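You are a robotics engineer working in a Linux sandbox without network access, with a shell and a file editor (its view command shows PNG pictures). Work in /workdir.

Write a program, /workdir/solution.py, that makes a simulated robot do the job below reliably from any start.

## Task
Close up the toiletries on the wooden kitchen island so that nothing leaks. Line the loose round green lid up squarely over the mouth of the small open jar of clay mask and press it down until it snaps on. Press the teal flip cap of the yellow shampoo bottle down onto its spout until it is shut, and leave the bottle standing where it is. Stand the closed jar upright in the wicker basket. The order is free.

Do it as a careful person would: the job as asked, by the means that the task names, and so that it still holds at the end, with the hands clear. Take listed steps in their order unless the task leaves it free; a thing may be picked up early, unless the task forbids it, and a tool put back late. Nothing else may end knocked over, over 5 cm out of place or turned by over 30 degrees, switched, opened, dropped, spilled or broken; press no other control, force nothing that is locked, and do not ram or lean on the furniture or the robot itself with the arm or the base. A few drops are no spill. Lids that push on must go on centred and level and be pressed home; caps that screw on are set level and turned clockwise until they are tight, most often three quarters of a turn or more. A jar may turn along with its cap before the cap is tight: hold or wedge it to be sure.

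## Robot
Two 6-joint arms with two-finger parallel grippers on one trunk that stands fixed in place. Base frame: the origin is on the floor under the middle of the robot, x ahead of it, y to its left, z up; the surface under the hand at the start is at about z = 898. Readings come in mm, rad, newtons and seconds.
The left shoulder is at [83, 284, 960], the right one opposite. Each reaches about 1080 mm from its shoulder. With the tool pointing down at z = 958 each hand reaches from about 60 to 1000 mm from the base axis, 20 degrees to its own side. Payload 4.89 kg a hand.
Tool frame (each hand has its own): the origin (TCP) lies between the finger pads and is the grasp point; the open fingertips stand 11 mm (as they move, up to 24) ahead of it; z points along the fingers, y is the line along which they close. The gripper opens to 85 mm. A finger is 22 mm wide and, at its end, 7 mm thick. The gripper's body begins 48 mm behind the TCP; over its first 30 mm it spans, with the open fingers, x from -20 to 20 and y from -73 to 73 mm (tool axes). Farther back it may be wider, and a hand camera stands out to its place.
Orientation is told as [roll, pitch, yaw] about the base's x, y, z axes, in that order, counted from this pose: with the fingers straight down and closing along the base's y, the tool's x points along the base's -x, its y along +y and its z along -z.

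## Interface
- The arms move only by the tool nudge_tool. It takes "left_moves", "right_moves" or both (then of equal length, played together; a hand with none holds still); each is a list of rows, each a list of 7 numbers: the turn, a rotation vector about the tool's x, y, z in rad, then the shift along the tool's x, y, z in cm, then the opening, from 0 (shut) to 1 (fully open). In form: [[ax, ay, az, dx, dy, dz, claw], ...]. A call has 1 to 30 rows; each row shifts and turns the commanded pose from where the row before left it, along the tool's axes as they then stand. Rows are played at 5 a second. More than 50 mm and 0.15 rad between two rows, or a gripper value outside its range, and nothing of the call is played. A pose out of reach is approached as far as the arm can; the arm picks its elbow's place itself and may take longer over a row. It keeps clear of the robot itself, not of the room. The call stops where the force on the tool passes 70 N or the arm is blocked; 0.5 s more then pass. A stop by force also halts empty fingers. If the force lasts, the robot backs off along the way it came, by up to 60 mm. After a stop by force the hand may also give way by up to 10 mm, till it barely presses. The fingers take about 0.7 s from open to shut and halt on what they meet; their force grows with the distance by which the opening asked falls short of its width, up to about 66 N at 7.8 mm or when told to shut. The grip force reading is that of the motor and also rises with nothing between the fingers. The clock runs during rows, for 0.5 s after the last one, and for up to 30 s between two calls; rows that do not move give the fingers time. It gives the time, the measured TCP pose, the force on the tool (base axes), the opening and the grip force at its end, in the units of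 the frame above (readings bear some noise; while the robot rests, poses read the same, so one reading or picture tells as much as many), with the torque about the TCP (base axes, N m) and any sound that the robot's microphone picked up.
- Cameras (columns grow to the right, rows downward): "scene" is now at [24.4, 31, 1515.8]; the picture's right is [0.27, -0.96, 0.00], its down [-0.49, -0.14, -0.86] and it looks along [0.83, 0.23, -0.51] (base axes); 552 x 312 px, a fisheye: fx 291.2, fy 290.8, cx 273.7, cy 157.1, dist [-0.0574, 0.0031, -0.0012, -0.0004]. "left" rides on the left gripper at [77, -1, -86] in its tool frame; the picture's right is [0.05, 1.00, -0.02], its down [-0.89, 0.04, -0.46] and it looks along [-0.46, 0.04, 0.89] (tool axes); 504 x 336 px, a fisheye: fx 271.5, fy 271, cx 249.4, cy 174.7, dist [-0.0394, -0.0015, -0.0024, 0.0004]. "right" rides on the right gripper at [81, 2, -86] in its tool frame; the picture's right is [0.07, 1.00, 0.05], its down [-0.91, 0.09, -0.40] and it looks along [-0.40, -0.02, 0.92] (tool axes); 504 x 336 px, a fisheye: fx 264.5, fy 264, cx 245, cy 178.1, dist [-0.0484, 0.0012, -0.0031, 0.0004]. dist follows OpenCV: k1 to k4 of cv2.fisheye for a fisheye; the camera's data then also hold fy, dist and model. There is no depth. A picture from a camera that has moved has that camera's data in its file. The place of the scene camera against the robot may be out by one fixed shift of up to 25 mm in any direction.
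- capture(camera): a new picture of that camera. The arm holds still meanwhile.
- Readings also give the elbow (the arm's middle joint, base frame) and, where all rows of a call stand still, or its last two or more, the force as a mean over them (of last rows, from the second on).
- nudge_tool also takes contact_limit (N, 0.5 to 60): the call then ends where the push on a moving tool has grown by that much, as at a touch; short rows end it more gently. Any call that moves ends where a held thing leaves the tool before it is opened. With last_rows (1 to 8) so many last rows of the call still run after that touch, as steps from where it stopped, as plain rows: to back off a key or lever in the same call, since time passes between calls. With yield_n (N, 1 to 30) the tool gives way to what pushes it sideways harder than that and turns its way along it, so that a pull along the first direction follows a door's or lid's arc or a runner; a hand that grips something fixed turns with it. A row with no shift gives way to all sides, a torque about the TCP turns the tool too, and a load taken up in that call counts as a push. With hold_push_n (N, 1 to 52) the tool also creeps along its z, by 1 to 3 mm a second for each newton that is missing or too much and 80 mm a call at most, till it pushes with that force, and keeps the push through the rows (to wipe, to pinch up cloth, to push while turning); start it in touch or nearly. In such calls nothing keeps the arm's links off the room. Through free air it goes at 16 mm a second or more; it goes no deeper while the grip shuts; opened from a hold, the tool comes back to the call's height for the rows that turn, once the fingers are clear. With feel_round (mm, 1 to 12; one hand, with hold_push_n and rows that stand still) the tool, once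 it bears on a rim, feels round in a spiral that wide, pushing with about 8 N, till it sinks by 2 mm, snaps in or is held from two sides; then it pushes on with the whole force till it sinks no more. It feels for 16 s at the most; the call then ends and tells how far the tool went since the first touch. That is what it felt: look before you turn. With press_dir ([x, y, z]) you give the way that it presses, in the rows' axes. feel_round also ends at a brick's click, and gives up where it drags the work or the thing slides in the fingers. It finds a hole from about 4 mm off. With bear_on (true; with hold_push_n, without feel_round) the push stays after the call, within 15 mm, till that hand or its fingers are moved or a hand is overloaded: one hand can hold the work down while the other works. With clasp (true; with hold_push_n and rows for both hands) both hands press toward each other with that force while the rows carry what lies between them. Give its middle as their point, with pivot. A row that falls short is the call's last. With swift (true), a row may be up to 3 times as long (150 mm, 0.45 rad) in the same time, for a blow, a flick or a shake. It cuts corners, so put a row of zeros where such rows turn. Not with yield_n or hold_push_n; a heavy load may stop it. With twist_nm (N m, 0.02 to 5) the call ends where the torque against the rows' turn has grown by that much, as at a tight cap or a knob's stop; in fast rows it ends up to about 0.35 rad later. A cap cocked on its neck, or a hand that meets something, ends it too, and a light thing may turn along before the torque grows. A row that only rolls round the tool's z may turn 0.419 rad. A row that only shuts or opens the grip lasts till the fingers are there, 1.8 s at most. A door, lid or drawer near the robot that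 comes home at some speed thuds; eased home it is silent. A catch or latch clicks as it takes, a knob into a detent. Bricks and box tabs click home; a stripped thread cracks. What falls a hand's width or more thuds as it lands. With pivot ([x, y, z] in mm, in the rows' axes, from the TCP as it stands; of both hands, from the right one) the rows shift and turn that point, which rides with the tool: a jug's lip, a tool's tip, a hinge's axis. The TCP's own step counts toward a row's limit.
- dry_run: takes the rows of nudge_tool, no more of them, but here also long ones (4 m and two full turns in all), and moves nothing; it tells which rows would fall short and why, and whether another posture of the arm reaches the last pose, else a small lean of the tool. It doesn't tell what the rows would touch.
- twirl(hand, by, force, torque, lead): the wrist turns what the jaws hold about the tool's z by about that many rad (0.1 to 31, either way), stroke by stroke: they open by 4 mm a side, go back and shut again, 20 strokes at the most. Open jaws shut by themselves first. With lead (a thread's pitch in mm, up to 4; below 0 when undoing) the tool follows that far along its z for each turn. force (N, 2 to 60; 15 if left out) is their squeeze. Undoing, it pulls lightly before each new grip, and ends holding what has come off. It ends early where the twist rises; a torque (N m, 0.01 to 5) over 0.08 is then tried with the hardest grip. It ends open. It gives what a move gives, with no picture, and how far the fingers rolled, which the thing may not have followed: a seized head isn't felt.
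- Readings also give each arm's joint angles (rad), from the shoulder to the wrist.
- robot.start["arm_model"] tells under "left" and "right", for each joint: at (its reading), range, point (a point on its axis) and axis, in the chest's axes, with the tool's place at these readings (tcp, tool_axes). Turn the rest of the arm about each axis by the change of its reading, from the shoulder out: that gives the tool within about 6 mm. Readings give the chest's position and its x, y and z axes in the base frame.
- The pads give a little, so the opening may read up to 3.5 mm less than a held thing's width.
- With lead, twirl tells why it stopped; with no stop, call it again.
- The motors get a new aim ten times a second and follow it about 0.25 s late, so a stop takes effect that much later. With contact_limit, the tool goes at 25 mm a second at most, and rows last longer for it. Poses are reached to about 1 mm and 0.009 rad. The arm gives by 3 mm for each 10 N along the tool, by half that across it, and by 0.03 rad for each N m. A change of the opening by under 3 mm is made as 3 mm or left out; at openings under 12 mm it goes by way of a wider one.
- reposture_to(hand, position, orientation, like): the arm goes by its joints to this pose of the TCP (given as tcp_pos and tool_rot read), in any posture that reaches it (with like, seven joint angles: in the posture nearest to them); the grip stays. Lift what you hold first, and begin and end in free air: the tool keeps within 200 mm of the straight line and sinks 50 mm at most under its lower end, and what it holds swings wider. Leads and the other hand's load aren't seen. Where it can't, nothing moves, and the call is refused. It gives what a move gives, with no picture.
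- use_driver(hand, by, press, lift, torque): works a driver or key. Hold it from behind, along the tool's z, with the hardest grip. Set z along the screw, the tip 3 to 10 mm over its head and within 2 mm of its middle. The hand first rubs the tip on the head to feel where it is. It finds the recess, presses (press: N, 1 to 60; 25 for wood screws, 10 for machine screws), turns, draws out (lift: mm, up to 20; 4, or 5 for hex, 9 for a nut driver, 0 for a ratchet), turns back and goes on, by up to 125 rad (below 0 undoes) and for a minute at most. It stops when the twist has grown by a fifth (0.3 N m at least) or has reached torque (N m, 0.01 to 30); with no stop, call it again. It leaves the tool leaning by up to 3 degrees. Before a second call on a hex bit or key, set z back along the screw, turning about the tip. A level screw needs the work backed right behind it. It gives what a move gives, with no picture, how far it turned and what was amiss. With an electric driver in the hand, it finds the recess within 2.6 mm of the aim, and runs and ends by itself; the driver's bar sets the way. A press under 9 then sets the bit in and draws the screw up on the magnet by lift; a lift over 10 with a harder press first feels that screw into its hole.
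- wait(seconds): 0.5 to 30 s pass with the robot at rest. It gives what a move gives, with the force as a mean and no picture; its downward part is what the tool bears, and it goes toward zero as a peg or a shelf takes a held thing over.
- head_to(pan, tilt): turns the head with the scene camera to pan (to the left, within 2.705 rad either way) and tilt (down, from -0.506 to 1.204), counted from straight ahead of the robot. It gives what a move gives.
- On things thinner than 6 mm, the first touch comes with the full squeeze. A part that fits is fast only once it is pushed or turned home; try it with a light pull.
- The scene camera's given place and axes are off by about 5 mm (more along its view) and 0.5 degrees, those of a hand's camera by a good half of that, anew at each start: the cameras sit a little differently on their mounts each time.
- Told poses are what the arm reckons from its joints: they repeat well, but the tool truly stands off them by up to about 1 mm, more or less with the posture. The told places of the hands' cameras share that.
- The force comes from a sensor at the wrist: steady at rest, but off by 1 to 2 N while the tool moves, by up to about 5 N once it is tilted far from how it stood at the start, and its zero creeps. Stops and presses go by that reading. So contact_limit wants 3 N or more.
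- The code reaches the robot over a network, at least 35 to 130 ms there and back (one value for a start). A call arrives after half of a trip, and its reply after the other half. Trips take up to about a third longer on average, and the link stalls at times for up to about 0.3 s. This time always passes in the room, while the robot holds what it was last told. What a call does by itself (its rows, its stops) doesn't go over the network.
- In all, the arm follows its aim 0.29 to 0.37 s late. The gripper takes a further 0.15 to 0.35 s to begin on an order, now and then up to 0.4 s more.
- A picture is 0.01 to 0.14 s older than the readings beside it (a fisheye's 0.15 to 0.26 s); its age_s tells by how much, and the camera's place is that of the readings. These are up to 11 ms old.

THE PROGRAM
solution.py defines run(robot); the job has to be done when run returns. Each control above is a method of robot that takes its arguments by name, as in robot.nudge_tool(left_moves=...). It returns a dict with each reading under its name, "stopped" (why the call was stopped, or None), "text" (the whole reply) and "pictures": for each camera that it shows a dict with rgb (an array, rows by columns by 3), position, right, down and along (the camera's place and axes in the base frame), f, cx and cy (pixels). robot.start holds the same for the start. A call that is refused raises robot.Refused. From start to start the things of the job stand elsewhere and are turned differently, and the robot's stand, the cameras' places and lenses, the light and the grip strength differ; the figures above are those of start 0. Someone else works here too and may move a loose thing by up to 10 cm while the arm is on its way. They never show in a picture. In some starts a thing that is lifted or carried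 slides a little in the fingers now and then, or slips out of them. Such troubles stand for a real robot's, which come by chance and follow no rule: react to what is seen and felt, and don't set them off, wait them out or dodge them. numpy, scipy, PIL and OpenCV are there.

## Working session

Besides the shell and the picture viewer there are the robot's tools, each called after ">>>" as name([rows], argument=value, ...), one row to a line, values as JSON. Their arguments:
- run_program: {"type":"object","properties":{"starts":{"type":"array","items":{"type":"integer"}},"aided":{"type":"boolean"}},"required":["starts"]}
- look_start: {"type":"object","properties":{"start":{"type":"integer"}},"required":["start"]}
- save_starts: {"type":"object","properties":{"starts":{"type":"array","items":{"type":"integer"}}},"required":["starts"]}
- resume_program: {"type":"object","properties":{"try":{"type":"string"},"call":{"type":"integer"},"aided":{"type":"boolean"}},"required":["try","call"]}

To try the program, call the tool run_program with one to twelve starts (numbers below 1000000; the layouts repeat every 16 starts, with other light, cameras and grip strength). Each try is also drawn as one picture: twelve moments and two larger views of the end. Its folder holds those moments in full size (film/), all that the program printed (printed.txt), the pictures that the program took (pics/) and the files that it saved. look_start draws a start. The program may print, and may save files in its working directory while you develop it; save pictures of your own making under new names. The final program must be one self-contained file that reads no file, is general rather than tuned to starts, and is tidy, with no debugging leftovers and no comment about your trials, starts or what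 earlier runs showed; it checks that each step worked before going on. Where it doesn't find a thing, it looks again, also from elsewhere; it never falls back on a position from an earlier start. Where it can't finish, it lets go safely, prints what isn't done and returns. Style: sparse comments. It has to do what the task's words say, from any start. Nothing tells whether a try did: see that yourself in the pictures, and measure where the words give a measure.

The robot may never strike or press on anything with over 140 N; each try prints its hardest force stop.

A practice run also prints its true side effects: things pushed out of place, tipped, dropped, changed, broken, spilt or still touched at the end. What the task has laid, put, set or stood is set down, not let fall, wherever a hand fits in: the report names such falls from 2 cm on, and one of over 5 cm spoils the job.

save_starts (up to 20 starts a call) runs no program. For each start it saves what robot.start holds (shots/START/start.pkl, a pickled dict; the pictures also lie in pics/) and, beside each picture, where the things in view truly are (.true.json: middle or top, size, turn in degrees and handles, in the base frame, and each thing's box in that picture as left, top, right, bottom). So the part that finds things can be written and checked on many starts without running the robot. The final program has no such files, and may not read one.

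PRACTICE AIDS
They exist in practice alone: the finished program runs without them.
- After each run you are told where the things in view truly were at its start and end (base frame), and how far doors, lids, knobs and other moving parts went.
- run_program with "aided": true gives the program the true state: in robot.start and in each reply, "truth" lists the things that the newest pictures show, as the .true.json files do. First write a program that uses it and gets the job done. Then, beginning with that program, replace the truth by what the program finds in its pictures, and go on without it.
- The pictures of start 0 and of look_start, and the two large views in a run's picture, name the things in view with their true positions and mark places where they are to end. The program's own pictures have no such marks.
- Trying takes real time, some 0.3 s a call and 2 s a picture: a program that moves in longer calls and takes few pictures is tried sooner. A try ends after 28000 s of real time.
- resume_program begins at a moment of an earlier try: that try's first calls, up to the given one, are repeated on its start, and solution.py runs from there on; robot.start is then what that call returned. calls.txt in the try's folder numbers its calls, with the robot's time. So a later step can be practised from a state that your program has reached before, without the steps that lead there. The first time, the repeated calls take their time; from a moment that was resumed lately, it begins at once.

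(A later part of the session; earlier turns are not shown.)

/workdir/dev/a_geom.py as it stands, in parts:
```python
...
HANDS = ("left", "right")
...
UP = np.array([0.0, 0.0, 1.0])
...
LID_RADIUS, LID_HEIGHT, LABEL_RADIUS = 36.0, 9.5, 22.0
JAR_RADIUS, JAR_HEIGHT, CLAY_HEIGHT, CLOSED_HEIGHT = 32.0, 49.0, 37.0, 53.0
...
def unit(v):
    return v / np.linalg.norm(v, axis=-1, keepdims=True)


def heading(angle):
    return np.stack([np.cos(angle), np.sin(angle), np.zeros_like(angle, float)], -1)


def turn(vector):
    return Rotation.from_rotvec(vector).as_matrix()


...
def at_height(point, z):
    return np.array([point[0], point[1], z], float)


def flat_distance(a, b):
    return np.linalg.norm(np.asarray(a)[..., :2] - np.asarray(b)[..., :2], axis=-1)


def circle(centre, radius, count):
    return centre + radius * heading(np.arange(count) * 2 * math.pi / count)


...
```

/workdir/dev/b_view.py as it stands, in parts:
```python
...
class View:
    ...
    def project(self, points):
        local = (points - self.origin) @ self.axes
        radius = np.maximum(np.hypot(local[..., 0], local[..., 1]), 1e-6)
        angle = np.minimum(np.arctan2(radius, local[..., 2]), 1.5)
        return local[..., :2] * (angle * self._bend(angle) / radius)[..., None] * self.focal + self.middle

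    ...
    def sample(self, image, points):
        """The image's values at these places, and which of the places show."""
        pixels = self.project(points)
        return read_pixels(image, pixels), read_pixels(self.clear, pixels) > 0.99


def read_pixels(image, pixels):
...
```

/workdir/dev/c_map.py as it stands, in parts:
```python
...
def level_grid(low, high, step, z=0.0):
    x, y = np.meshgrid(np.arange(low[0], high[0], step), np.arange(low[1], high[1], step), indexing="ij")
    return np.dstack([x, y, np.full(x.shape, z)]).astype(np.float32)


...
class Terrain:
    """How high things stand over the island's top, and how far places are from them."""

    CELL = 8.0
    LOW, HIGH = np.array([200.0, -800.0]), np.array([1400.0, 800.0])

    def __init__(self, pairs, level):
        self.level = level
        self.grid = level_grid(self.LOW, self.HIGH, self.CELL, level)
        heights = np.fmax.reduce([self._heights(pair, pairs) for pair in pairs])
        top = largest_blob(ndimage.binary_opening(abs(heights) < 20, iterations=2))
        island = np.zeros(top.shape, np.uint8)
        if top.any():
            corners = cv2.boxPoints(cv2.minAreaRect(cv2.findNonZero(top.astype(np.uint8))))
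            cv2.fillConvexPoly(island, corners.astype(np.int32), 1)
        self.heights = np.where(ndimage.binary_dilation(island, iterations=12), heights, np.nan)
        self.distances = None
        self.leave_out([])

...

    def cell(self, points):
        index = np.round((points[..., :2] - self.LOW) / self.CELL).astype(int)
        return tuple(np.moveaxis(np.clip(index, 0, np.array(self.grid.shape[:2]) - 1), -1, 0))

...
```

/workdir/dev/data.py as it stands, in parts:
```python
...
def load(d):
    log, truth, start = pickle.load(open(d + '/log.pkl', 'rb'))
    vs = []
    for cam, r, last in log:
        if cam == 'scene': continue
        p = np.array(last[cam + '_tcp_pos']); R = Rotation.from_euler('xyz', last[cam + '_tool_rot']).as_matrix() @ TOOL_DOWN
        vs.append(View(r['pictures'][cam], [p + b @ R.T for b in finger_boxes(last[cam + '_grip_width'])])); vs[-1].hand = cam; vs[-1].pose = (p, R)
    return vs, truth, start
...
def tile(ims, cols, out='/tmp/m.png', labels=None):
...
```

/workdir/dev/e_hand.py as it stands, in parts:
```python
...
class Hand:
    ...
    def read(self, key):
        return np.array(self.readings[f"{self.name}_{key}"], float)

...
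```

```bash
cd /workdir && python3 - <<'E'
import json,glob,collections
S=collections.defaultdict(collections.Counter)
for f in glob.glob('shots/*/pics/*.true.json'):
    j=json.load(open(f))
    j=j if isinstance(j,list) else j.get('things',j)
    for t in j:
        if 'size' in t: S[t['name']][tuple(t['size'])]+=1
for k,v in S.items(): print(k, len(v), sorted(v)[0], sorted(v)[-1])
E
cat runs/004_start6/printed.txt | head -90; cat dev/e2.py | head -80
```

```text
clay mask jar 1 (64.0, 64.0, 49.0) (64.0, 64.0, 49.0)
lid 1 (72.0, 72.0, 10.0) (72.0, 72.0, 10.0)
cart basket 11 (276.0, 334.0) (288.0, 348.0)
mug 1 (117.0, 80.0, 95.0) (117.0, 80.0, 95.0)
brown sugar canister 1 (104.0, 104.0, 170.0) (104.0, 104.0, 170.0)
junior shampoo bottle 1 (76.0, 44.0, 195.0) (76.0, 44.0, 195.0)
black beans can 1 (75.0, 75.0, 110.0) (75.0, 75.0, 110.0)
chili can 1 (75.0, 75.0, 110.0) (75.0, 75.0, 110.0)
pineapple can 1 (75.0, 75.0, 110.0) (75.0, 75.0, 110.0)
spaghetti box 1 (70.0, 35.0, 260.0) (70.0, 35.0, 260.0)
[ 350 -350 1300] t 2.4 [349.9, -350.3, 1299.8] [0.004, -0.002, 0.002] F [0.0, -0.8, 0.2] T [0.1, 0.0, -0.02] w 85.1 0.1 None []
[580.  83. 957.] t 6.1 [579.8, 83.3, 956.8] [0.002, 0.0, 0.002] F [-0.4, -0.1, 0.1] T [0.01, -0.06, 0.01] w 85.1 0.1 None []
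still t 7.1 [579.8, 83.2, 956.8] [0.002, -0.001, 0.002] F [-0.2, -0.1, 0.3] T [0.01, -0.03, 0.0] w 85.1 0.0 None []
still t 8.1 [579.8, 83.3, 956.8] [0.002, -0.001, 0.002] F [0.0, 0.4, 0.1] T [-0.06, 0.0, 0.01] w 85.1 0.1 None []
[580.  83. 957.] t 9.1 [579.8, 83.3, 956.8] [0.002, -0.001, 0.002] F [-0.3, 0.3, -0.1] T [-0.06, -0.04, 0.0] w 85.1 0.1 None []
[580.  83. 957.] t 10.0 [579.9, 82.2, 956.9] [-0.007, 0.004, -0.005] F [-0.2, 0.3, -0.4] T [-0.04, -0.04, 0.01] w 85.1 0.0 None []
[580.  83. 957.] t 11.0 [580.4, 83.4, 957.8] [0.005, -0.004, 0.005] F [0.2, 0.2, -0.6] T [-0.03, 0.02, -0.01] w 85.1 0.1 None []
[580.  83. 917.] t 12.1 [579.8, 82.8, 917.2] [-0.005, 0.003, -0.005] F [0.0, 0.4, -0.1] T [-0.06, 0.0, 0.01] w 85.1 0.0 None []
[580.  83. 892.] t 14.9 [579.9, 82.6, 902.3] [-0.002, 0.0, -0.004] F [0.1, -0.1, 0.4] T [0.02, 0.01, 0.01] w 85.1 0.1 stopped in row 10 (left hand): the force on the tool changed by as much as was asked; the commanded pose now lies on the row's line, as far along as the tool got ["stopped in row 10 (left hand): the force on the tool changed by as much as was asked; the commanded pose now lies on the row's line, as far along as the tool got"]
[579.9  82.6 909.3] t 15.8 [580.2, 82.9, 909.3] [0.005, 0.003, 0.005] F [0.2, 0.2, -0.8] T [-0.02, 0.02, 0.0] w 85.1 0.0 None []
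still t 18.1 [580.2, 82.8, 909.6] [0.005, 0.003, 0.005] F [0.1, -0.1, 0.0] T [0.01, 0.05, 0.0] w 70.7 91.7 None []
     {'name': 'lid', 'centre': [580.0, 83.0, 897.0], 'yaw': -33.0, 'tilt': 0, 'foot_top_z': [892.0, 901.0]}
[ 579.9   82.6 1002.3] t 19.5 [578.9, 82.7, 1001.4] [-0.003, 0.0, -0.003] F [-0.1, -0.2, -0.4] T [0.01, -0.01, 0.0] w 70.7 91.9 None []
     {'name': 'lid', 'centre': [579.0, 83.0, 989.0], 'yaw': -34.0, 'tilt': 1, 'foot_top_z': [984.0, 994.0]}
[585. 203. 967.] t 21.2 [585.5, 203.3, 967.8] [-0.002, 0.0, 0.005] F [-0.1, 0.4, -0.2] T [-0.05, -0.02, 0.0] w 70.7 91.7 None []
     {'name': 'lid', 'centre': [585.0, 203.0, 955.0], 'yaw': -33.0, 'tilt': 0, 'foot_top_z': [950.0, 960.0]}
[585. 203. 942.] t 23.8 [585.4, 202.9, 954.2] [0.002, -0.003, -0.002] F [0.0, 0.3, 0.6] T [-0.02, 0.03, -0.01] w 70.7 92.0 stopped in row 9 (left hand): the force on the tool changed by as much as was asked; the commanded pose now lies on the row's line, as far along as the tool got ["stopped in row 9 (left hand): the force on the tool changed by as much as was asked; the commanded pose now lies on the row's line, as far along as the tool got"]
     {'name': 'lid', 'centre': [585.0, 203.0, 941.0], 'yaw': -33.0, 'tilt': 0, 'foot_top_z': [936.0, 946.0]}
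     {'name': 'clay mask jar', 'centre': [585.0, 203.0, 916.0], 'yaw': 109.0, 'tilt': 0, 'foot_top_z': [892.0, 941.0]}
still t 25.7 [585.7, 202.9, 953.8] [0.002, -0.003, -0.002] F [-1.2, 0.7, 8.9] T [0.02, 0.12, -0.02] w 70.7 91.8 None []
still t 27.5 [585.3, 203.1, 952.6] [0.003, 0.0, -0.002] F [-0.9, 0.9, 13.2] T [0.08, 0.49, -0.01] w 70.7 92.1 None ['heard: snap']
still t 29.3 [585.4, 203.1, 952.6] [0.003, -0.002, -0.002] F [-6.1, 1.8, 27.5] T [0.02, 0.25, 0.01] w 70.7 92.2 None []
still t 31.0 [585.3, 203.1, 952.6] [0.003, -0.005, -0.002] F [-5.2, 1.8, 33.6] T [0.05, 0.27, 0.01] w 70.7 92.6 None []
still t 32.8 [585.3, 203.1, 952.5] [0.004, -0.007, -0.002] F [-10.4, 2.7, 47.0] T [0.13, 0.38, 0.0] w 70.7 92.7 None []
still t 34.6 [585.4, 203.1, 952.5] [0.004, -0.009, -0.002] F [-11.3, 3.1, 52.6] T [0.09, 0.35, 0.0] w 70.7 92.6 None []
     {'name': 'lid', 'centre': [585.0, 203.0, 940.0], 'yaw': -33.0, 'tilt': 0, 'foot_top_z': [935.0, 945.0]}
     {'name': 'clay mask jar', 'centre': [585.0, 203.0, 916.0], 'yaw': 109.0, 'tilt': 0, 'foot_top_z': [892.0, 941.0]}
still t 37.0 [586.2, 203.1, 952.9] [0.004, -0.009, -0.002] F [-0.2, 0.3, 0.0] T [-0.06, -0.02, 0.01] w 85.1 0.2 None []
     {'name': 'lid', 'centre': [586.0, 203.0, 940.0], 'yaw': -33.0, 'tilt': 0, 'foot_top_z': [935.0, 945.0]}
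     {'name': 'clay mask jar', 'centre': [586.0, 203.0, 916.0], 'yaw': 109.0, 'tilt': 0, 'foot_top_z': [892.0, 941.0]}
[ 585.  203. 1012.] t 38.3 [585.1, 202.8, 989.0] [-0.002, 0.003, -0.002] F [-0.1, 0.2, -0.5] T [-0.03, -0.01, -0.01] w 85.1 0.1 None []
     {'name': 'lid', 'centre': [586.0, 203.0, 940.0], 'yaw': -33.0, 'tilt': 0, 'foot_top_z': [935.0, 945.0]}
     {'name': 'clay mask jar', 'centre': [586.0, 203.0, 916.0], 'yaw': 109.0, 'tilt': 0, 'foot_top_z': [892.0, 941.0]}
[ 745.   438.3 1191.8] t 41.6 [744.7, 440.0, 1190.0] [-0.004, -0.696, -0.66] F [0.0, 0.7, 0.2] T [-0.09, -0.02, -0.09] w 0.0 72.8 None []
[ 745.   438.3 1101.8] t 43.0 [745.4, 437.3, 1102.1] [0.0, -0.698, -0.663] F [0.3, 0.9, 0.5] T [-0.1, 0.05, -0.13] w 0.0 72.1 None []
     {'name': 'junior shampoo bottle flip lid', 'centre': [726.0, 396.0, 1095.0], 'now': 148.3}
     {'name': 'junior shampoo bottle', 'centre': [701.0, 364.0, 989.0], 'yaw': -38.0, 'tilt': 0, 'foot_top_z': [892.0, 1086.0]}
[ 725.9  413.9 1101.8] t 46.1 [725.4, 413.9, 1101.7] [0.002, -0.698, -0.67] F [0.3, 0.5, 0.5] T [-0.03, 0.05, -0.1] w 0.0 72.5 None []
     {'name': 'junior shampoo bottle flip lid', 'centre': [717.0, 382.0, 1099.0], 'now': 148.3}
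     {'name': 'junior shampoo bottle', 'centre': [697.0, 357.0, 990.0], 'yaw': -38.0, 'tilt': 5, 'foot_top_z': [891.0, 1089.0]}
[ 724.6  412.3 1113.4] t 47.8 [724.8, 412.8, 1113.4] [-0.006, -0.705, -0.667] F [0.1, 0.3, 0.2] T [-0.04, 0.0, -0.08] w 0.0 72.9 None []
     {'name': 'junior shampoo bottle flip lid', 'centre': [718.0, 384.0, 1104.0], 'now': 127.6}
     {'name': 'junior shampoo bottle', 'centre': [698.0, 360.0, 990.0], 'yaw': -38.0, 'tilt': 3, 'foot_top_z': [891.0, 1088.0]}
[ 721.   407.6 1123.6] t 49.7 [721.6, 407.2, 1123.6] [0.0, -0.698, -0.661] F [0.1, 0.5, 0.1] T [-0.08, -0.01, -0.09] w 0.0 72.7 None []
     {'name': 'junior shampoo bottle flip lid', 'centre': [718.0, 384.0, 1108.0], 'now': 94.6}
     {'name': 'junior shampoo bottle', 'centre': [701.0, 364.0, 989.0], 'yaw': -38.0, 'tilt': 0, 'foot_top_z': [892.0, 1086.0]}
[ 715.4  400.5 1131.2] t 51.4 [714.5, 400.7, 1131.3] [0.0, -0.698, -0.661] F [0.0, 1.0, 0.1] T [-0.11, -0.01, -0.13] w 0.0 72.5 None []
     {'name': 'junior shampoo bottle flip lid', 'centre': [715.0, 381.0, 1109.0], 'now': 81.6}
     {'name': 'junior shampoo bottle', 'centre': [701.0, 364.0, 989.0], 'yaw': -38.0, 'tilt': 0, 'foot_top_z': [892.0, 1086.0]}
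[ 708.5  391.8 1135.3] t 53.1 [708.4, 390.9, 1134.8] [0.009, -0.704, -0.675] F [0.1, 1.0, 0.3] T [-0.11, 0.01, -0.14] w 0.0 72.9 None []
     {'name': 'junior shampoo bottle flip lid', 'centre': [711.0, 375.0, 1108.0], 'now': 63.3}
     {'name': 'junior shampoo bottle', 'centre': [701.0, 364.0, 989.0], 'yaw': -38.0, 'tilt': 0, 'foot_top_z': [892.0, 1086.0]}
[ 701.2  382.5 1135.3] t 54.8 [701.5, 382.2, 1136.0] [0.0, -0.698, -0.67] F [-0.2, 1.1, 0.5] T [-0.12, -0.01, -0.12] w 0.0 72.8 None []
     {'name': 'junior shampoo bottle flip lid', 'centre': [707.0, 371.0, 1106.0], 'now': 46.3}
     {'name': 'junior shampoo bottle', 'centre': [701.0, 364.0, 989.0], 'yaw': -38.0, 'tilt': 0, 'foot_top_z': [892.0, 1086.0]}
[ 694.4  373.8 1131.2] t 56.7 [694.2, 374.4, 1130.7] [-0.002, -0.698, -0.659] F [0.0, 0.4, 0.1] T [-0.05, -0.02, -0.08] w 0.0 73.0 None []
     {'name': 'junior shampoo bottle flip lid', 'centre': [703.0, 366.0, 1100.0], 'now': 22.8}
     {'name': 'junior shampoo bottle', 'centre': [701.0, 364.0, 989.0], 'yaw': -38.0, 'tilt': 0, 'foot_top_z': [892.0, 1086.0]}
[ 690.   368.2 1125.8] t 58.2 [689.9, 368.2, 1126.2] [-0.005, -0.705, -0.665] F [0.3, 0.7, 0.3] T [-0.06, 0.05, -0.11] w 0.0 72.8 None []
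     {'name': 'junior shampoo bottle flip lid', 'centre': [702.0, 364.0, 1095.0], 'now': 9.6}
     {'name': 'junior shampoo bottle', 'centre': [701.0, 364.0, 989.0], 'yaw': -38.0, 'tilt': 0, 'foot_top_z': [892.0, 1086.0]}
[ 690.1  368.3 1106.8] t 60.8 [689.7, 367.9, 1121.3] [-0.005, -0.704, -0.663] F [0.2, 0.4, 1.6] T [-0.1, 0.02, -0.11] w 0.0 85.4 stopped in row 9 (left hand): the force on the tool changed by as much as was asked; the commanded pose now lies on the row's line, as far along as the tool got ['heard: click', "stopped in row 9 (left hand): the force on the tool changed by as much as was asked; the commanded pose now lies on the row's line, as far along as the tool got"]
     {'name': 'junior shampoo bottle flip lid', 'centre': [701.0, 364.0, 1092.0], 'now': -0.0}
     {'name': 'junior shampoo bottle', 'centre': [701.0, 364.0, 989.0], 'yaw': -38.0, 'tilt': 0, 'foot_top_z': [892.0, 1086.0]}
still t 62.7 [689.6, 367.8, 1121.2] [-0.002, -0.709, -0.667] F [-0.5, 0.2, 6.9] T [-0.13, -0.02, -0.12] w 0.0 85.5 None []
     {'name': 'junior shampoo bottle flip lid', 'centre': [701.0, 364.0, 1092.0], 'now': -0.0}
     {'name': 'junior shampoo bottle', 'centre': [701.0, 364.0, 989.0], 'yaw': -38.0, 'tilt': 0, 'foot_top_z': [892.0, 1086.0]}
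still t 64.6 [689.4, 367.8, 1121.0] [0.002, -0.714, -0.67] F [-0.9, -0.1, 14.0] T [-0.14, -0.05, -0.11] w 0.0 85.4 None []
     {'name': 'junior shampoo bottle flip lid', 'centre': [701.0, 363.0, 1092.0], 'now': -0.0}
     {'name': 'junior shampoo bottle', 'centre': [701.0, 364.0, 989.0], 'yaw': -38.0, 'tilt': 0, 'foot_top_z': [892.0, 1086.0]}
still t 66.5 [689.4, 367.9, 1120.8] [0.007, -0.721, -0.674] F [-2.1, -0.5, 25.8] T [-0.23, -0.12, -0.1] w 0.0 85.5 None []
     {'name': 'junior shampoo bottle flip lid', 'centre': [701.0, 363.0, 1092.0], 'now': -0.0}
     {'name': 'junior shampoo bottle', 'centre': [701.0, 364.0, 989.0], 'yaw': -38.0, 'tilt': 0, 'foot_top_z': [892.0, 1086.0]}
still t 68.4 [689.2, 368.0, 1120.7] [0.014, -0.728, -0.679] F [-0.6, -0.7, 36.5] T [-0.24, -0.2, -0.07] w 0.0 85.4 None []
     {'name': 'junior shampoo bottle flip lid', 'centre': [701.0, 363.0, 1092.0], 'now': -0.0}
     {'name': 'junior shampoo bottle', 'centre': [701.0, 364.0, 989.0], 'yaw': -38.0, 'tilt': 0, 'foot_top_z': [892.0, 1086.0]}
[ 690.1  368.3 1171.8] t 69.7 [691.7, 367.5, 1153.9] [-0.016, -0.67, -0.653] F [0.0, 0.3, 0.3] T [-0.06, 0.0, -0.08] w 0.0 72.0 None []
     {'name': 'junior shampoo bottle flip lid', 'centre': [701.0, 364.0, 1092.0], 'now': -0.0}
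     {'name': 'junior shampoo bottle', 'centre': [701.0, 364.0, 989.0], 'yaw': -38.0, 'tilt': 0, 'foot_top_z': [892.0, 1086.0]}
def run(robot):
    b = B(robot); h = 'left'
    lid = np.array(b.truth['lid']['centre']); jar = np.array(b.truth['clay mask jar']['centre'])
    zt = b.truth['lid']['foot_top_z'][0]
    f = b.truth['junior shampoo bottle flip lid']; piv = np.array(f['pivot'])
    def tr(*names):
        b.snap(h)
        for n in names: print('    ', {k: v for k, v in b.truth.get(n, {}).items() if k in ('name', 'centre', 'tilt', 'yaw', 'foot_top_z', 'now')})
    r = b.go('right', [([350, -350, 1300], orient())], 1)
    b.go(h, [(lid + [0, 0, 300], orient()), (lid + [0, 0, 60], orient())], 1)
    for i in range(2): b.still(h, 1)
    for i in range(3): b.go(h, [(lid + [0, 0, 60], orient())], 1)
    b.go(h, [(lid + [0, 0, 20], orient())], 1)
    b.go(h, [(lid + [0, 0, -5], orient())], 1, step=2, contact_limit=4)
    p, R = b.pose(h)
    b.go(h, [(p + [0, 0, 7], orient())], 1)
    b.still(h, 0); tr('lid')
    b.go(h, [(p + [0, 0, 100], orient())], 0); tr('lid')
    b.go(h, [([jar[0], jar[1], zt + 100], orient()), ([jar[0], jar[1], zt + 75], orient())], 0); tr('lid')
    b.go(h, [([jar[0], jar[1], zt + 50], orient())], 0, step=2, contact_limit=4); tr('lid', 'clay mask jar')
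    for F in (8, 15, 25, 35, 45, 52):
        b.still(h, 0, 5, hold_push_n=F)
    tr('lid', 'clay mask jar')
    b.still(h, 1); tr('lid', 'clay mask jar')
    b.go(h, [([jar[0], jar[1], zt + 120], orient())], 1); tr('lid', 'clay mask jar')
    a = np.array(f['axis']); a /= np.linalg.norm(a); u = np.cross(a, UP)
    ang = math.atan2(-a[1], -a[0]); R = orient(ang, 0.7, ang)
    def tcp(tip): return tip - R[:, 2] * 18
    b.go(h, [([jar[0], jar[1], zt + 320], orient()), (tcp(piv + u * 65 + UP * 90), R)], 0)
    b.go(h, [(tcp(piv + u * 65 + UP * 0), R)], 0); tr('junior shampoo bottle flip lid', 'junior shampoo bottle')
    for d in (180, 160, 140, 120, 100, 80, 60, 45):
        t = math.radians(d)
        b.go(h, [(tcp(piv + 34 * (-u * math.cos(t) + UP * math.sin(t))), R)], 0, step=3); tr('junior shampoo bottle flip lid', 'junior shampoo bottle')
    b.go(h, [(tcp(piv - u * 24 + UP * 5), R)], 0, step=1, contact_limit=5); tr('junior shampoo bottle flip lid', 'junior shampoo bottle')
    for F in (8, 15, 25, 35):
        b.still(h, 0, 5, hold_push_n=F, press_dir=list(map(float, R.T @ -UP))); tr('junior shampoo bottle flip lid', 'junior shampoo bottle')
    b.go(h, [(tcp(piv - u * 24 + UP * 70), R)], 0); tr('junior shampoo bottle flip lid', 'junior shampoo bottle')
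    b.save()
```

```bash
cd /workdir && python3 - <<'E'
exec(open('dev/data.py').read())
ims=[]
for d in ['runs/009_start0','runs/009_start4','runs/009_start13','runs/009_start106','runs/009_start115']:
    vs,T,st=load(d)
    piv=np.array(T['junior shampoo bottle flip lid']['pivot'])
    for v in vs[20:22]:
        c=v.project(piv).astype(int); x0=max(0,c[0]-90); y0=max(0,c[1]-90)
        ims.append(cv2.resize(v.rgb[y0:y0+180,x0:x0+180],None,fx=2.2,fy=2.2,interpolation=cv2.INTER_CUBIC))
tile(ims[0::2]+ims[1::2],5)
E
```

```text
(no output)
```

View /tmp/m.png

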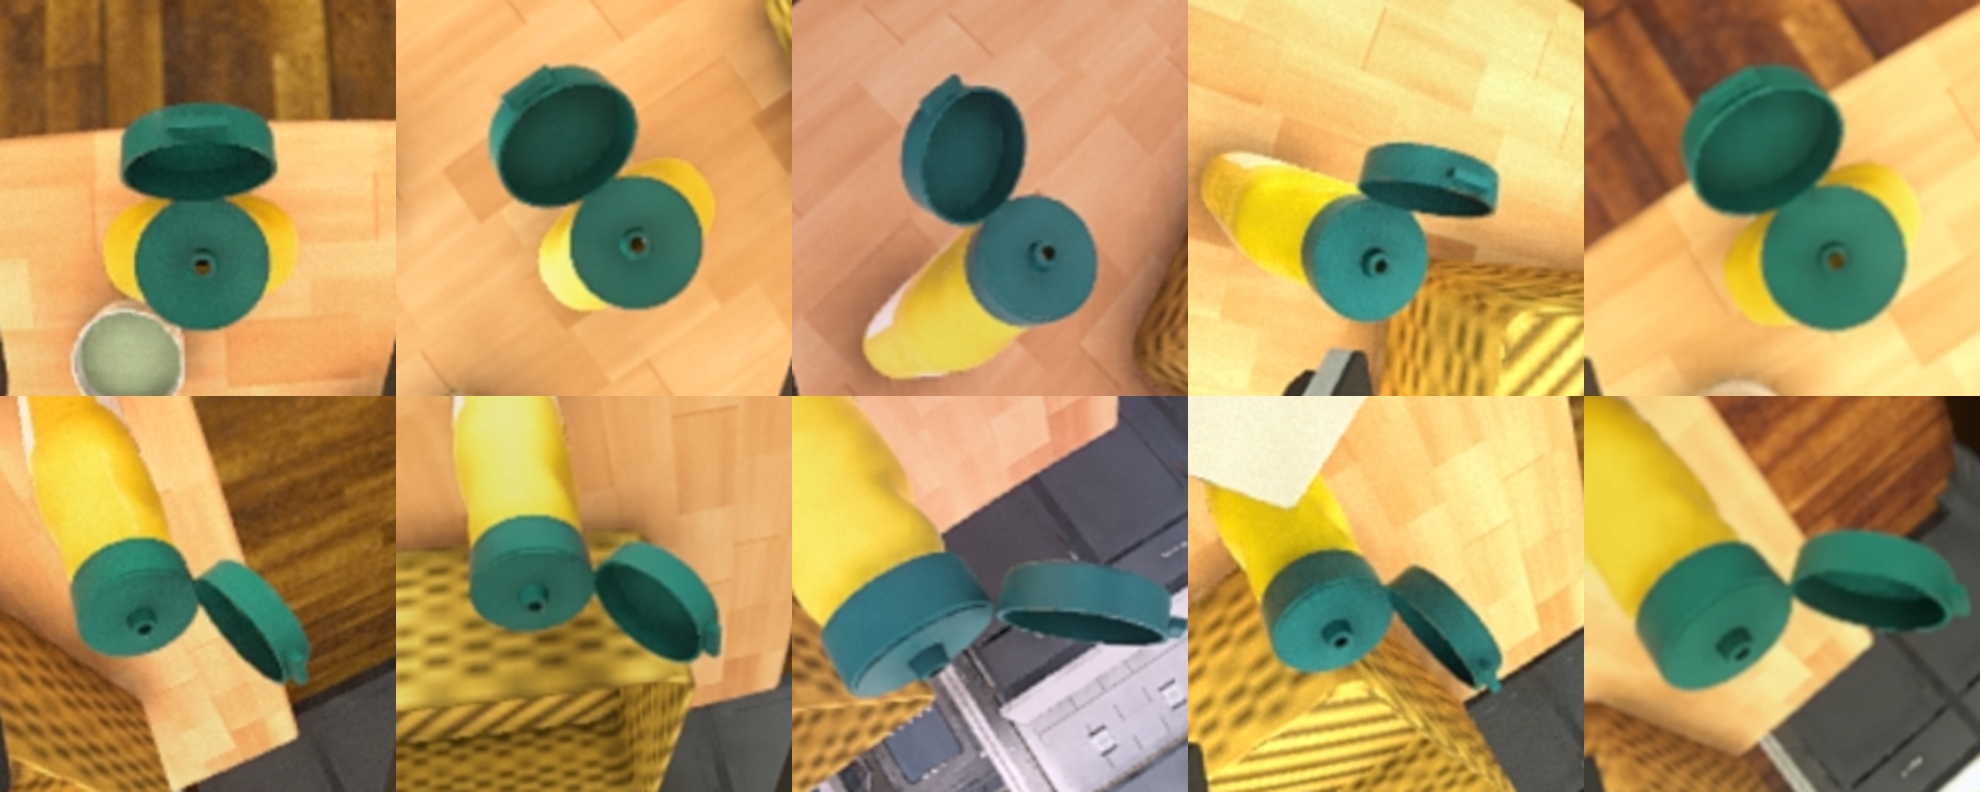

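```bash
cd /workdir && python3 - <<'E'
s=open('dev/c_map.py').read()
s=s.replace("LOW, HIGH = np.array([200.0, -800.0])","LOW, HIGH = np.array([296.0, -800.0])")
s=s.replace("""        self.heights = np.where(ndimage.binary_dilation(island, iterations=12), heights, np.nan)
""","""        self.heights = np.where(ndimage.binary_dilation(island, iterations=12), self._despeckle(heights), np.nan)
""")
s=s.replace("""    def cell(self, points):""","""    def _despeckle(self, heights):
        floors = np.arange(24, 400, self.CELL)[:, None, None]
        labels = ndimage.label(heights >= floors, np.pad(np.ones((1, 3, 3)), ((1, 1), (0, 0), (0, 0))))[0]
        wide = (labels > 0) & (np.bincount(labels.ravel())[labels] >= np.where(floors < 44, 24, 7))
        return np.minimum(heights, (wide * (floors + self.CELL)).max(0))

    def cell(self, points):""")
open('dev/c_map.py','w').write(s)
E
cat > dev/d_find.py <<'E'
# ---------------------------------------------------------------- finding and measuring the things

def greenness(rgb):
    return (rgb[..., 1] - np.maximum(rgb[..., 0], rgb[..., 2])) / (rgb[..., 1] + 20)


def tealness(rgb):
    red, green, blue = np.moveaxis(rgb, -1, 0)
    return (np.minimum(green, blue) - red - np.maximum(blue - green, 0)) / (green + 25)


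def sector_means(image, step, inner, outer):
    """For every cell, the image's means over the eight sectors of a ring round it."""
    x, y = np.indices([2 * math.ceil(outer / step) + 1] * 2) * step - math.ceil(outer / step) * step
    ring = (np.hypot(x, y) >= inner) & (np.hypot(x, y) <= outer)
    kernels = [ring & (np.cos(np.arctan2(y, x) - k * math.pi / 4) > 0.9) for k in range(8)]
    return np.array([cv2.filter2D(image, -1, (kernel / kernel.sum()).astype(np.float32)) for kernel in kernels])


def lid_likeness(green, step):
    label, ring, outside = (sector_means(green, step, *band) for band in ((4, 17), (26, 33), (43, 50)))
    return (ring - np.maximum(label, outside)).min(0)


def jar_likeness(green, step):
    middle, clay, outside = (sector_means(green, step, *band) for band in ((3, 12), (12, 22), (41, 48)))
    tint = clay.mean(0)
    contrast = np.sort(np.minimum(clay, middle) - outside, axis=0)[1]
    return (contrast - abs(tint - middle.mean(0)) - np.ptp(clay, axis=0) / 2
            - 2 * np.maximum(tint - 0.2, 0) - 2 * np.maximum(-tint, 0))


def likely_places(views, likeness, middle, reach):
    """Places at the height of `middle` that look like the thing in all the views: (likeness, place), best first."""
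    step = 3.0
    grid = level_grid(middle - reach - 50, middle + reach + 50, step, middle[2])
    scores = []
    for view in views:
        green, shown = view.sample(greenness(view.smooth), grid)
        green[~shown] = np.median(green[shown]) if shown.any() else 0
        scores.append(likeness(green, step) * (flat_distance(grid, middle) < reach))
    score = np.min(scores, axis=0)
    peaks = (score == ndimage.maximum_filter(score, 21)) & (score > 0.02)
    return [(score[peaks][i], grid[peaks][i].astype(float)) for i in np.argsort(-score[peaks])[:4]]


def outline(view, solids, common):
    """Points that bound convex solids in a view, or the part `common` to them: indices and outward normals."""
    normals = circle(0, 1, 48)[:, :2]
    extents = [view.project(solid) @ normals.T for solid in solids]
    indices, kept, first = [], [], 0
    for extent in extents:
        outermost = extent.argmax(0)
        keep = np.ones(len(normals), bool)
        for other in extents:
            if other is not extent:
                outside = (extent[outermost] - other.max(0)).max(1)
                keep &= outside <= 0 if common else outside > 3
        indices.append(first + outermost[keep])
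        kept.append(normals[keep])
        first += len(extent)
    return np.concatenate(indices), np.concatenate(kept)


def nearest_edges(view, feature, pixels, normals, reach):
    """How far along each normal the feature falls most steeply, how steeply, and whether that place shows."""
    offsets = np.arange(-reach - 1.5, reach + 1.6, 0.25)
    lines = pixels[:, None] + offsets[:, None] * normals[:, None]
    values = ndimage.gaussian_filter1d(feature(read_pixels(view.smooth, lines)), 2, axis=1)
    clear = read_pixels(view.clear, lines) > 0.99
    falls = (values[:, :-12] - values[:, 12:]) * clear[:, :-12] * clear[:, 12:]
    best = np.argmax(falls * (1 - 0.3 * (offsets[6:-6] / reach) ** 4), axis=1)
    steepness = falls[np.arange(len(best)), best] * (best > 0) * (best < falls.shape[1] - 1)
    return offsets[6:-6][best], steepness, clear[:, len(offsets) // 2]


def fit(shape, guess, spread, views, reaches=(9.0, 4.0, 2.0)):
    """Adjust a shape's parameters to the edges within `reaches` mm: parameters, and the share of edges that agree."""
    guess, spread, steps = np.array(guess, float), np.array(spread, float), np.zeros(len(guess))
    for reach in reaches:
        edges, shown = [], 0
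        for (part, (solids, feature, common)), view in itertools.product(enumerate(shape(guess + steps * spread)), views):
            index, normals = outline(view, solids, common)
            if len(index):
                points = np.concatenate(solids)[index]
                pixels = view.project(points)
                scale = view.focal[0] / np.linalg.norm(points.mean(0) - view.origin)
                offsets, steepness, clear = nearest_edges(view, feature, pixels, normals, max(2, round(reach * scale)))
                found = steepness > 5
                shown += (clear | found).sum()
                edges.append((part, view, index[found], normals[found], ((pixels * normals).sum(1) + offsets)[found]))

        def misses(trial):
            parts = [np.concatenate(solids) for solids, _, _ in shape(guess + trial * spread)]
            return np.concatenate([(view.project(parts[part][index]) * normals).sum(1) - seen
                                   for part, view, index, normals, seen in edges] + [[]])

        def residuals(trial):
            miss = misses(trial)
            return np.concatenate([miss / (1 + (4 * miss / reach) ** 2) ** 0.35, trial])

        steps = optimize.least_squares(residuals, steps, max_nfev=12).x
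    return guess + steps * spread, (abs(misses(steps)) < 1.2).sum() / max(shown, 20 * len(views))


def lid_shape(p):
    """Parameters: the middle of the top, its slopes along x and y, its radius and that of the label."""
    axes = turn([p[4], -p[3], 0])
    top, label = (p[:3] + circle(0, radius, 96) @ axes.T for radius in p[5:7])
    return [([np.concatenate([top, top - LID_HEIGHT * axes[:, 2]])], lambda rgb: rgb @ (-1.5, 1, 0), False),
            ([label], lambda rgb: rgb @ (1.5, -1, 0), False)]


def jar_shape(p):
    """Parameters: the middle of the mouth, its outer and inner radius, the depth and radius of the clay."""
    rim, mouth, clay = circle(p[:3], p[3], 96), circle(p[:3], p[4], 96), circle(p[:3] - UP * p[5], p[6], 96)
    return [([np.concatenate([rim, rim - UP * JAR_HEIGHT])], lambda rgb: rgb @ (-0.5, 0, 1), False),
            ([mouth, clay], lambda rgb: rgb @ (-1, 1.6, -1), True)]


def cap_shape(p):
    """Parameters: the middle of the cap's deck, the way to its hinge, how far it is open and its radius."""
    back = heading(p[3])
    hinge = p[:3] + back * (p[5] + p[6]) + UP * p[7]
    deck = circle(p[:3], p[5], 72)
    flap = np.concatenate([deck + UP * p[7], deck + UP * p[8]])
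    flap = hinge + (flap - hinge) @ turn(np.cross(UP, back) * p[4]).T
    return [([np.concatenate([deck, deck - UP * p[9]]), flap], lambda rgb: 120 * tealness(rgb), False)]


E
cat >> dev/data.py <<'E'
def overlay(v, shape, p, half=70, k=3):
    c = v.project(np.array(p[:3], float)).astype(int); x0 = int(np.clip(c[0] - half, 0, 504 - 2 * half)); y0 = int(np.clip(c[1] - half, 0, 336 - 2 * half))
    im = np.clip(cv2.resize(v.rgb[y0:y0 + 2 * half, x0:x0 + 2 * half], None, fx=k, fy=k, interpolation=cv2.INTER_CUBIC), 0, 255).astype(np.uint8).copy()
    for solids, f, common in shape(np.array(p, float)):
        i, n = outline(v, solids, common)
        for q in v.project(np.concatenate(solids)[i]):
            cv2.circle(im, tuple(np.round((q - (x0, y0) + .5) * k - .5).astype(int).tolist()), 1, (255, 0, 255), -1)
    return im
np.set_printoptions(precision=2, suppress=True, linewidth=200)
E
cat > /tmp/d2.py <<'E'
exec(open('dev/data.py').read())
ims=[]
for d in ['runs/009_start0','runs/009_start4','runs/009_start13','runs/009_start106','runs/009_start115']:
    vs,T,st=load(d); level=T['lid']['foot_top_z'][0]
    lid=at_height(T['lid']['centre'],level+9.5); jar=at_height(T['clay mask jar']['centre'],level+49)
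    t=time.time()
    p,q=fit(lid_shape,[*(lid+(4,-4,3)),0,0,36,22],[10,10,10,.001,.001,2,2],vs[16:18]); print(d,'lid',p[:3]-lid,p[3:],round(q,2),round(time.time()-t,2))
    ims+=[overlay(vs[17],lid_shape,p)]
    jv=vs[18:20] if not d.endswith('t0') else vs[19:20]
    p,q=fit(jar_shape,[*(jar+(3,-3,2)),32,31,12,30],[10,10,5,2,2,4,2],jv); print(d,'jar',p[:3]-jar,p[3:],round(q,2))
    ims+=[overlay(vs[18],jar_shape,p),overlay(vs[19],jar_shape,p)]
    f=T['junior shampoo bottle flip lid']; a=unit(np.array(f['axis'])); u=np.cross(a,UP); c=at_height(T['junior shampoo bottle']['centre'],f['pivot'][2]-1)
    g=[*c,math.atan2(u[1],u[0]),math.radians(f['now']),19.3,1.3,1,11,14]
    p,q=fit(cap_shape,g,[5,5,5,.3,.3,2,1,1,2,4],vs[20:22],(5,3,2,2)); print(d,'cap',p[:3]-c,np.degrees(p[3:5]-g[3:5]),p[5:],round(q,2), f['pivot'][2]-level)
    ims+=[overlay(vs[20],cap_shape,p),overlay(vs[21],cap_shape,p)]
tile(ims,5)
E
python3 /tmp/d2.py
```

```text
runs/009_start0 lid [-1.03 -0.14 -5.61] [-0.   -0.   34.7  22.21] 0.93 0.04
runs/009_start0 jar [-1.14 -0.94 -2.61] [31.06 31.54 17.29 29.63] 0.88
runs/009_start0 cap [ 0.44  1.35 -0.68] [-0.62  0.23] [18.97  0.59  2.31 11.61 15.72] 0.93 196.0
runs/009_start4 lid [-1.58  1.26 -4.14] [-0.    0.   34.7  22.14] 0.92 0.04
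runs/009_start4 jar [-0.64 -1.49 -2.37] [31.99 31.    0.3  30.14] 0.71
runs/009_start4 cap [ 3.57 -0.99 -8.12] [ 0.11 -4.47] [20.88  0.6   1.43 10.35 15.27] 0.72 195.0
runs/009_start13 lid [-1.07  4.03  0.91] [-0.    0.   34.67 22.16] 0.92 0.05
runs/009_start13 jar [-0.06  5.05  3.1 ] [31.96 30.19 15.9  29.7 ] 0.9
runs/009_start13 cap [-2.74  2.06  4.98] [-1.34  0.31] [18.67  0.86  1.52 10.54 14.57] 0.68 196.0
runs/009_start106 lid [-1.64  2.42 -3.84] [-0.   -0.   34.62 22.25] 0.92 0.05
runs/009_start106 jar [-0.52  3.49 -0.53] [31.69 30.56 16.37 29.59] 0.94
runs/009_start106 cap [ 2.09 -1.82  0.07] [-0.6   0.92] [19.51  0.48  2.08 10.3  16.49] 0.94 195.0
runs/009_start115 lid [ 0.86  1.51 -7.7 ] [ 0.    0.   34.6  22.22] 0.92 0.04
runs/009_start115 jar [ 1.   -2.89 -4.52] [31.73 30.45 16.63 29.61] 0.93
runs/009_start115 cap [ 3.38 -0.96 -1.79] [-0.11 -2.43] [19.12  1.09  2.28 11.86 14.53] 0.54 195.0
```

View /tmp/m.png

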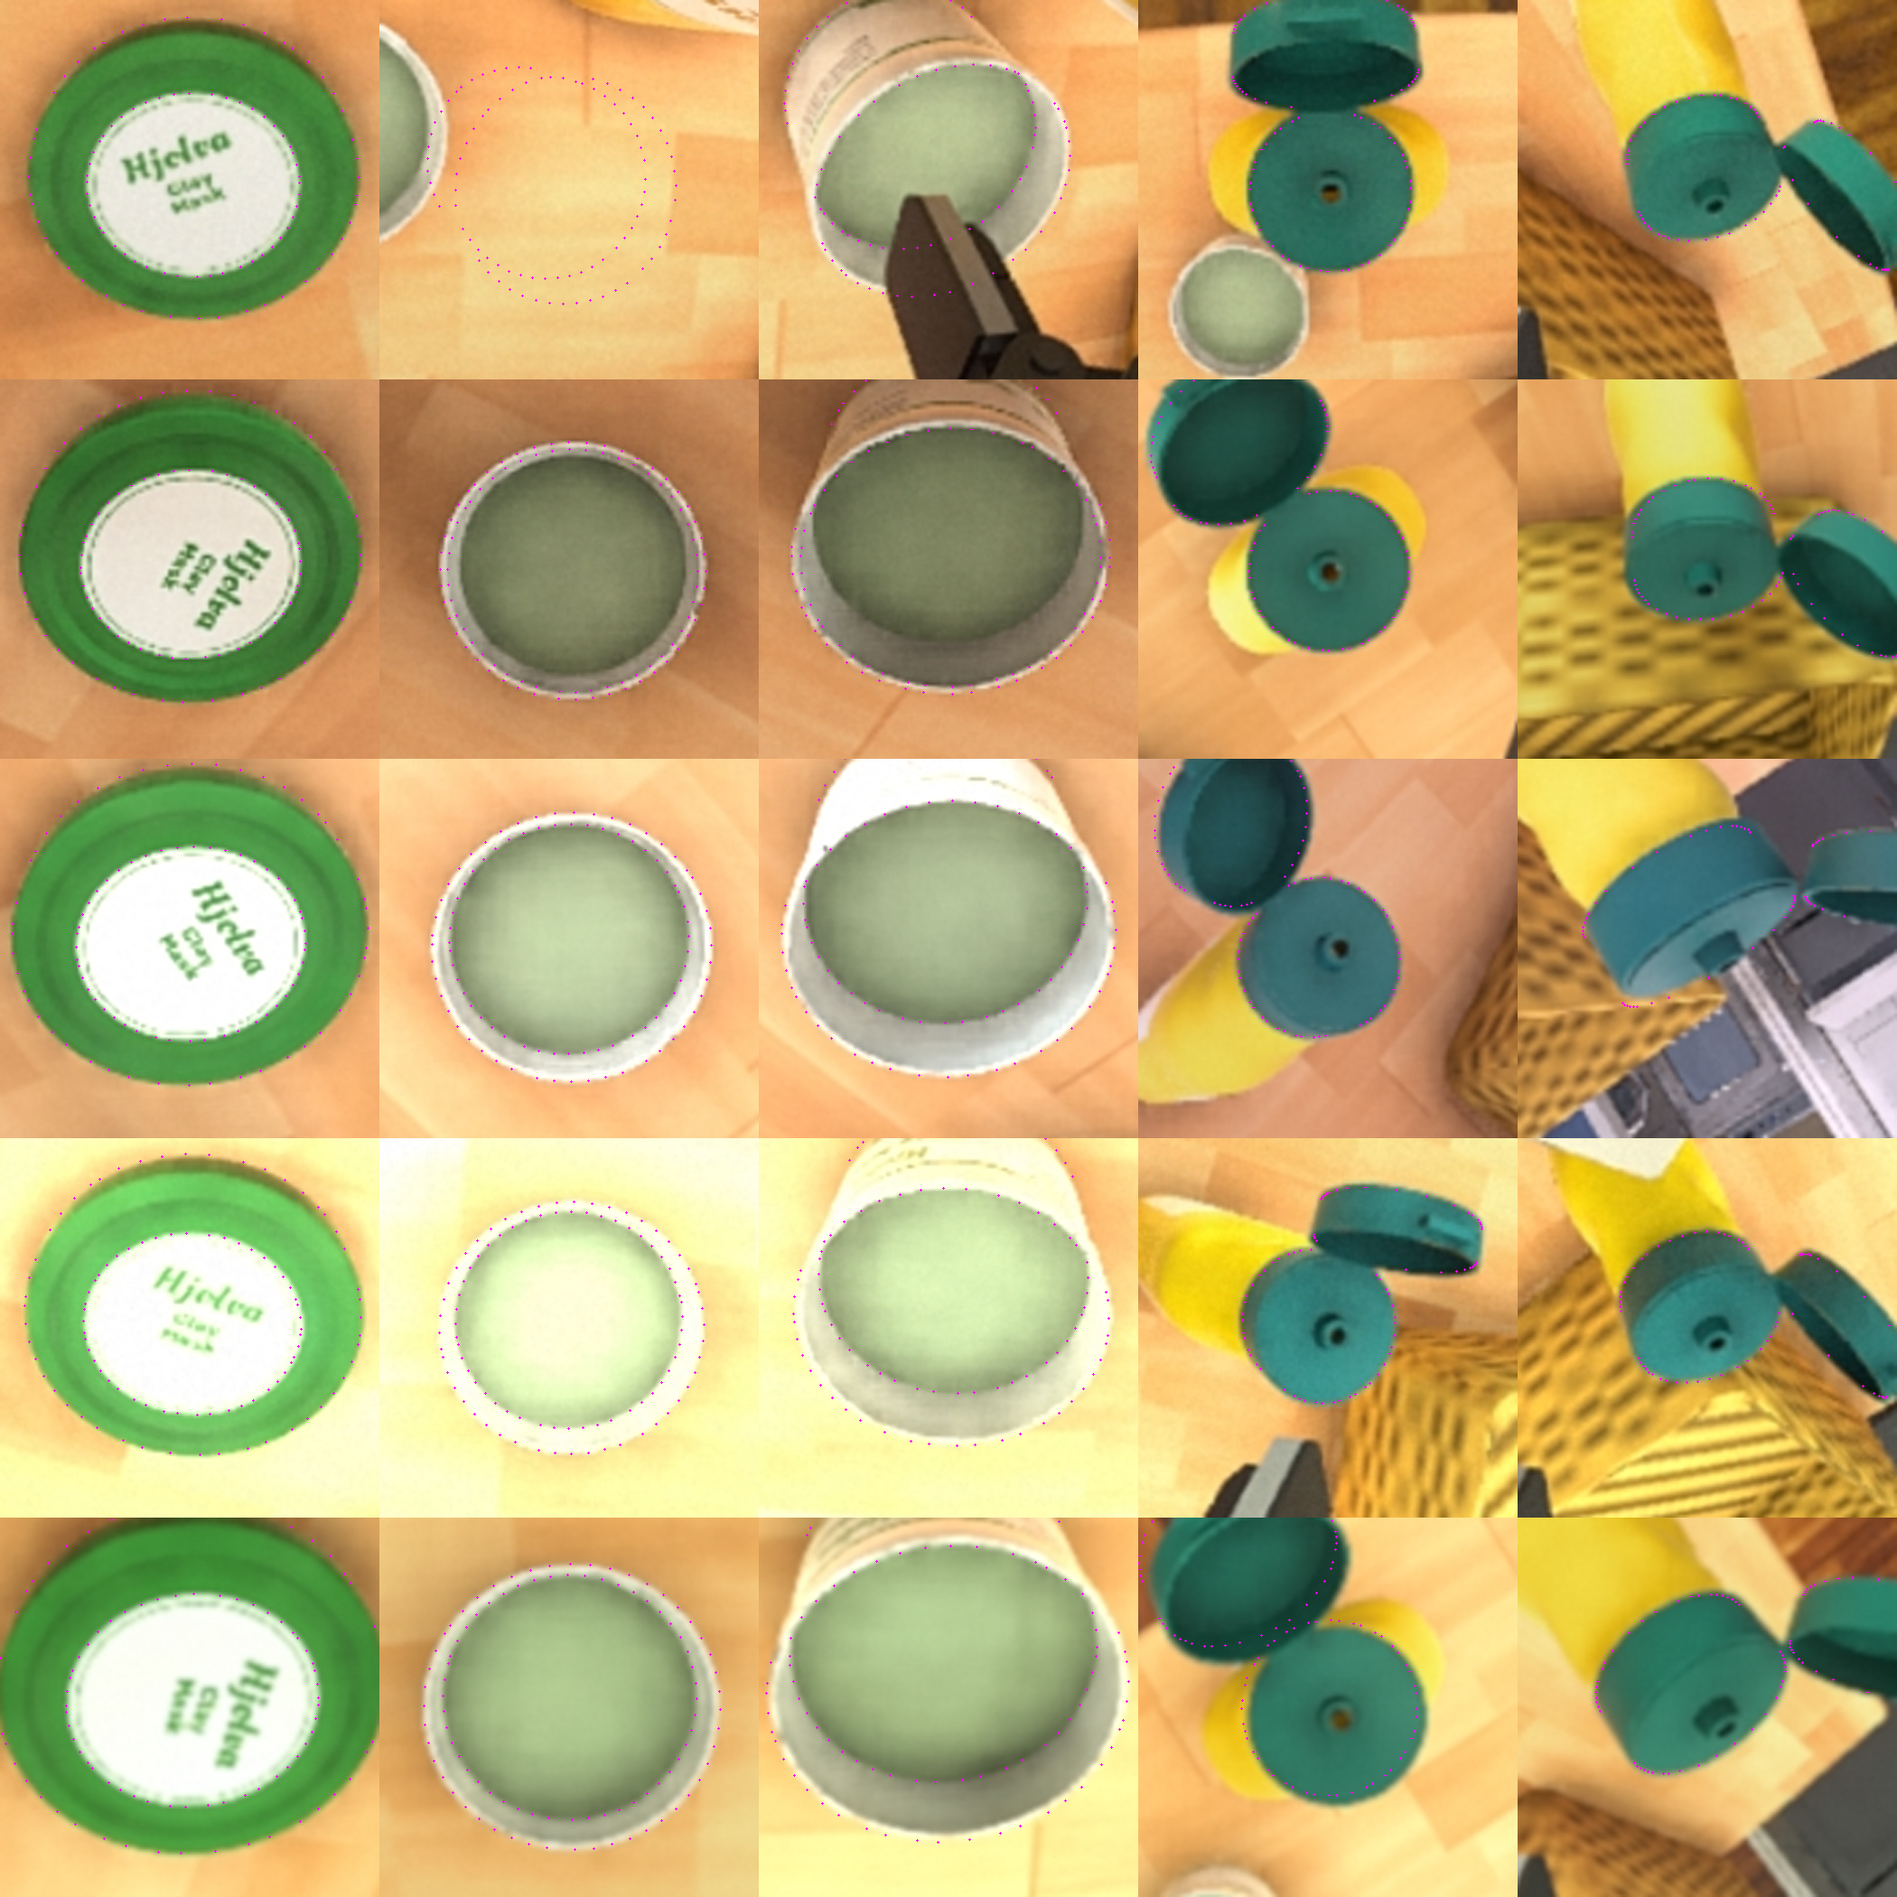

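```bash
cd /workdir && cat > /tmp/d3.py <<'E'
exec(open('dev/data.py').read())
ims=[]
for d in ['runs/009_start0','runs/009_start4','runs/009_start106']:
    vs,T,st=load(d)
    for h in HANDS:
        V=[v for v in vs[:16] if v.hand==h]
        im=np.mean([v.rgb for v in V],0); v=V[0]; p,R=v.pose; k=5
        for side in (-1,1):
            box=np.array(list(itertools.product((-11,11),(side*42.5,side*49.5),(11,-26))))
            q=v.project(p+box@R.T); c=q.mean(0).astype(int); x0,y0=c-50
            I=np.clip(cv2.resize(im[y0:y0+100,x0:x0+100],None,fx=k,fy=k,interpolation=cv2.INTER_CUBIC),0,255).astype(np.uint8).copy()
            for a in q: cv2.circle(I,tuple(np.round((a-(x0,y0)+.5)*k-.5).astype(int).tolist()),2,(255,0,255),-1)
            ims.append(I)
tile(ims,4)
E
python3 /tmp/d3.py
```

```text
(no output)
```

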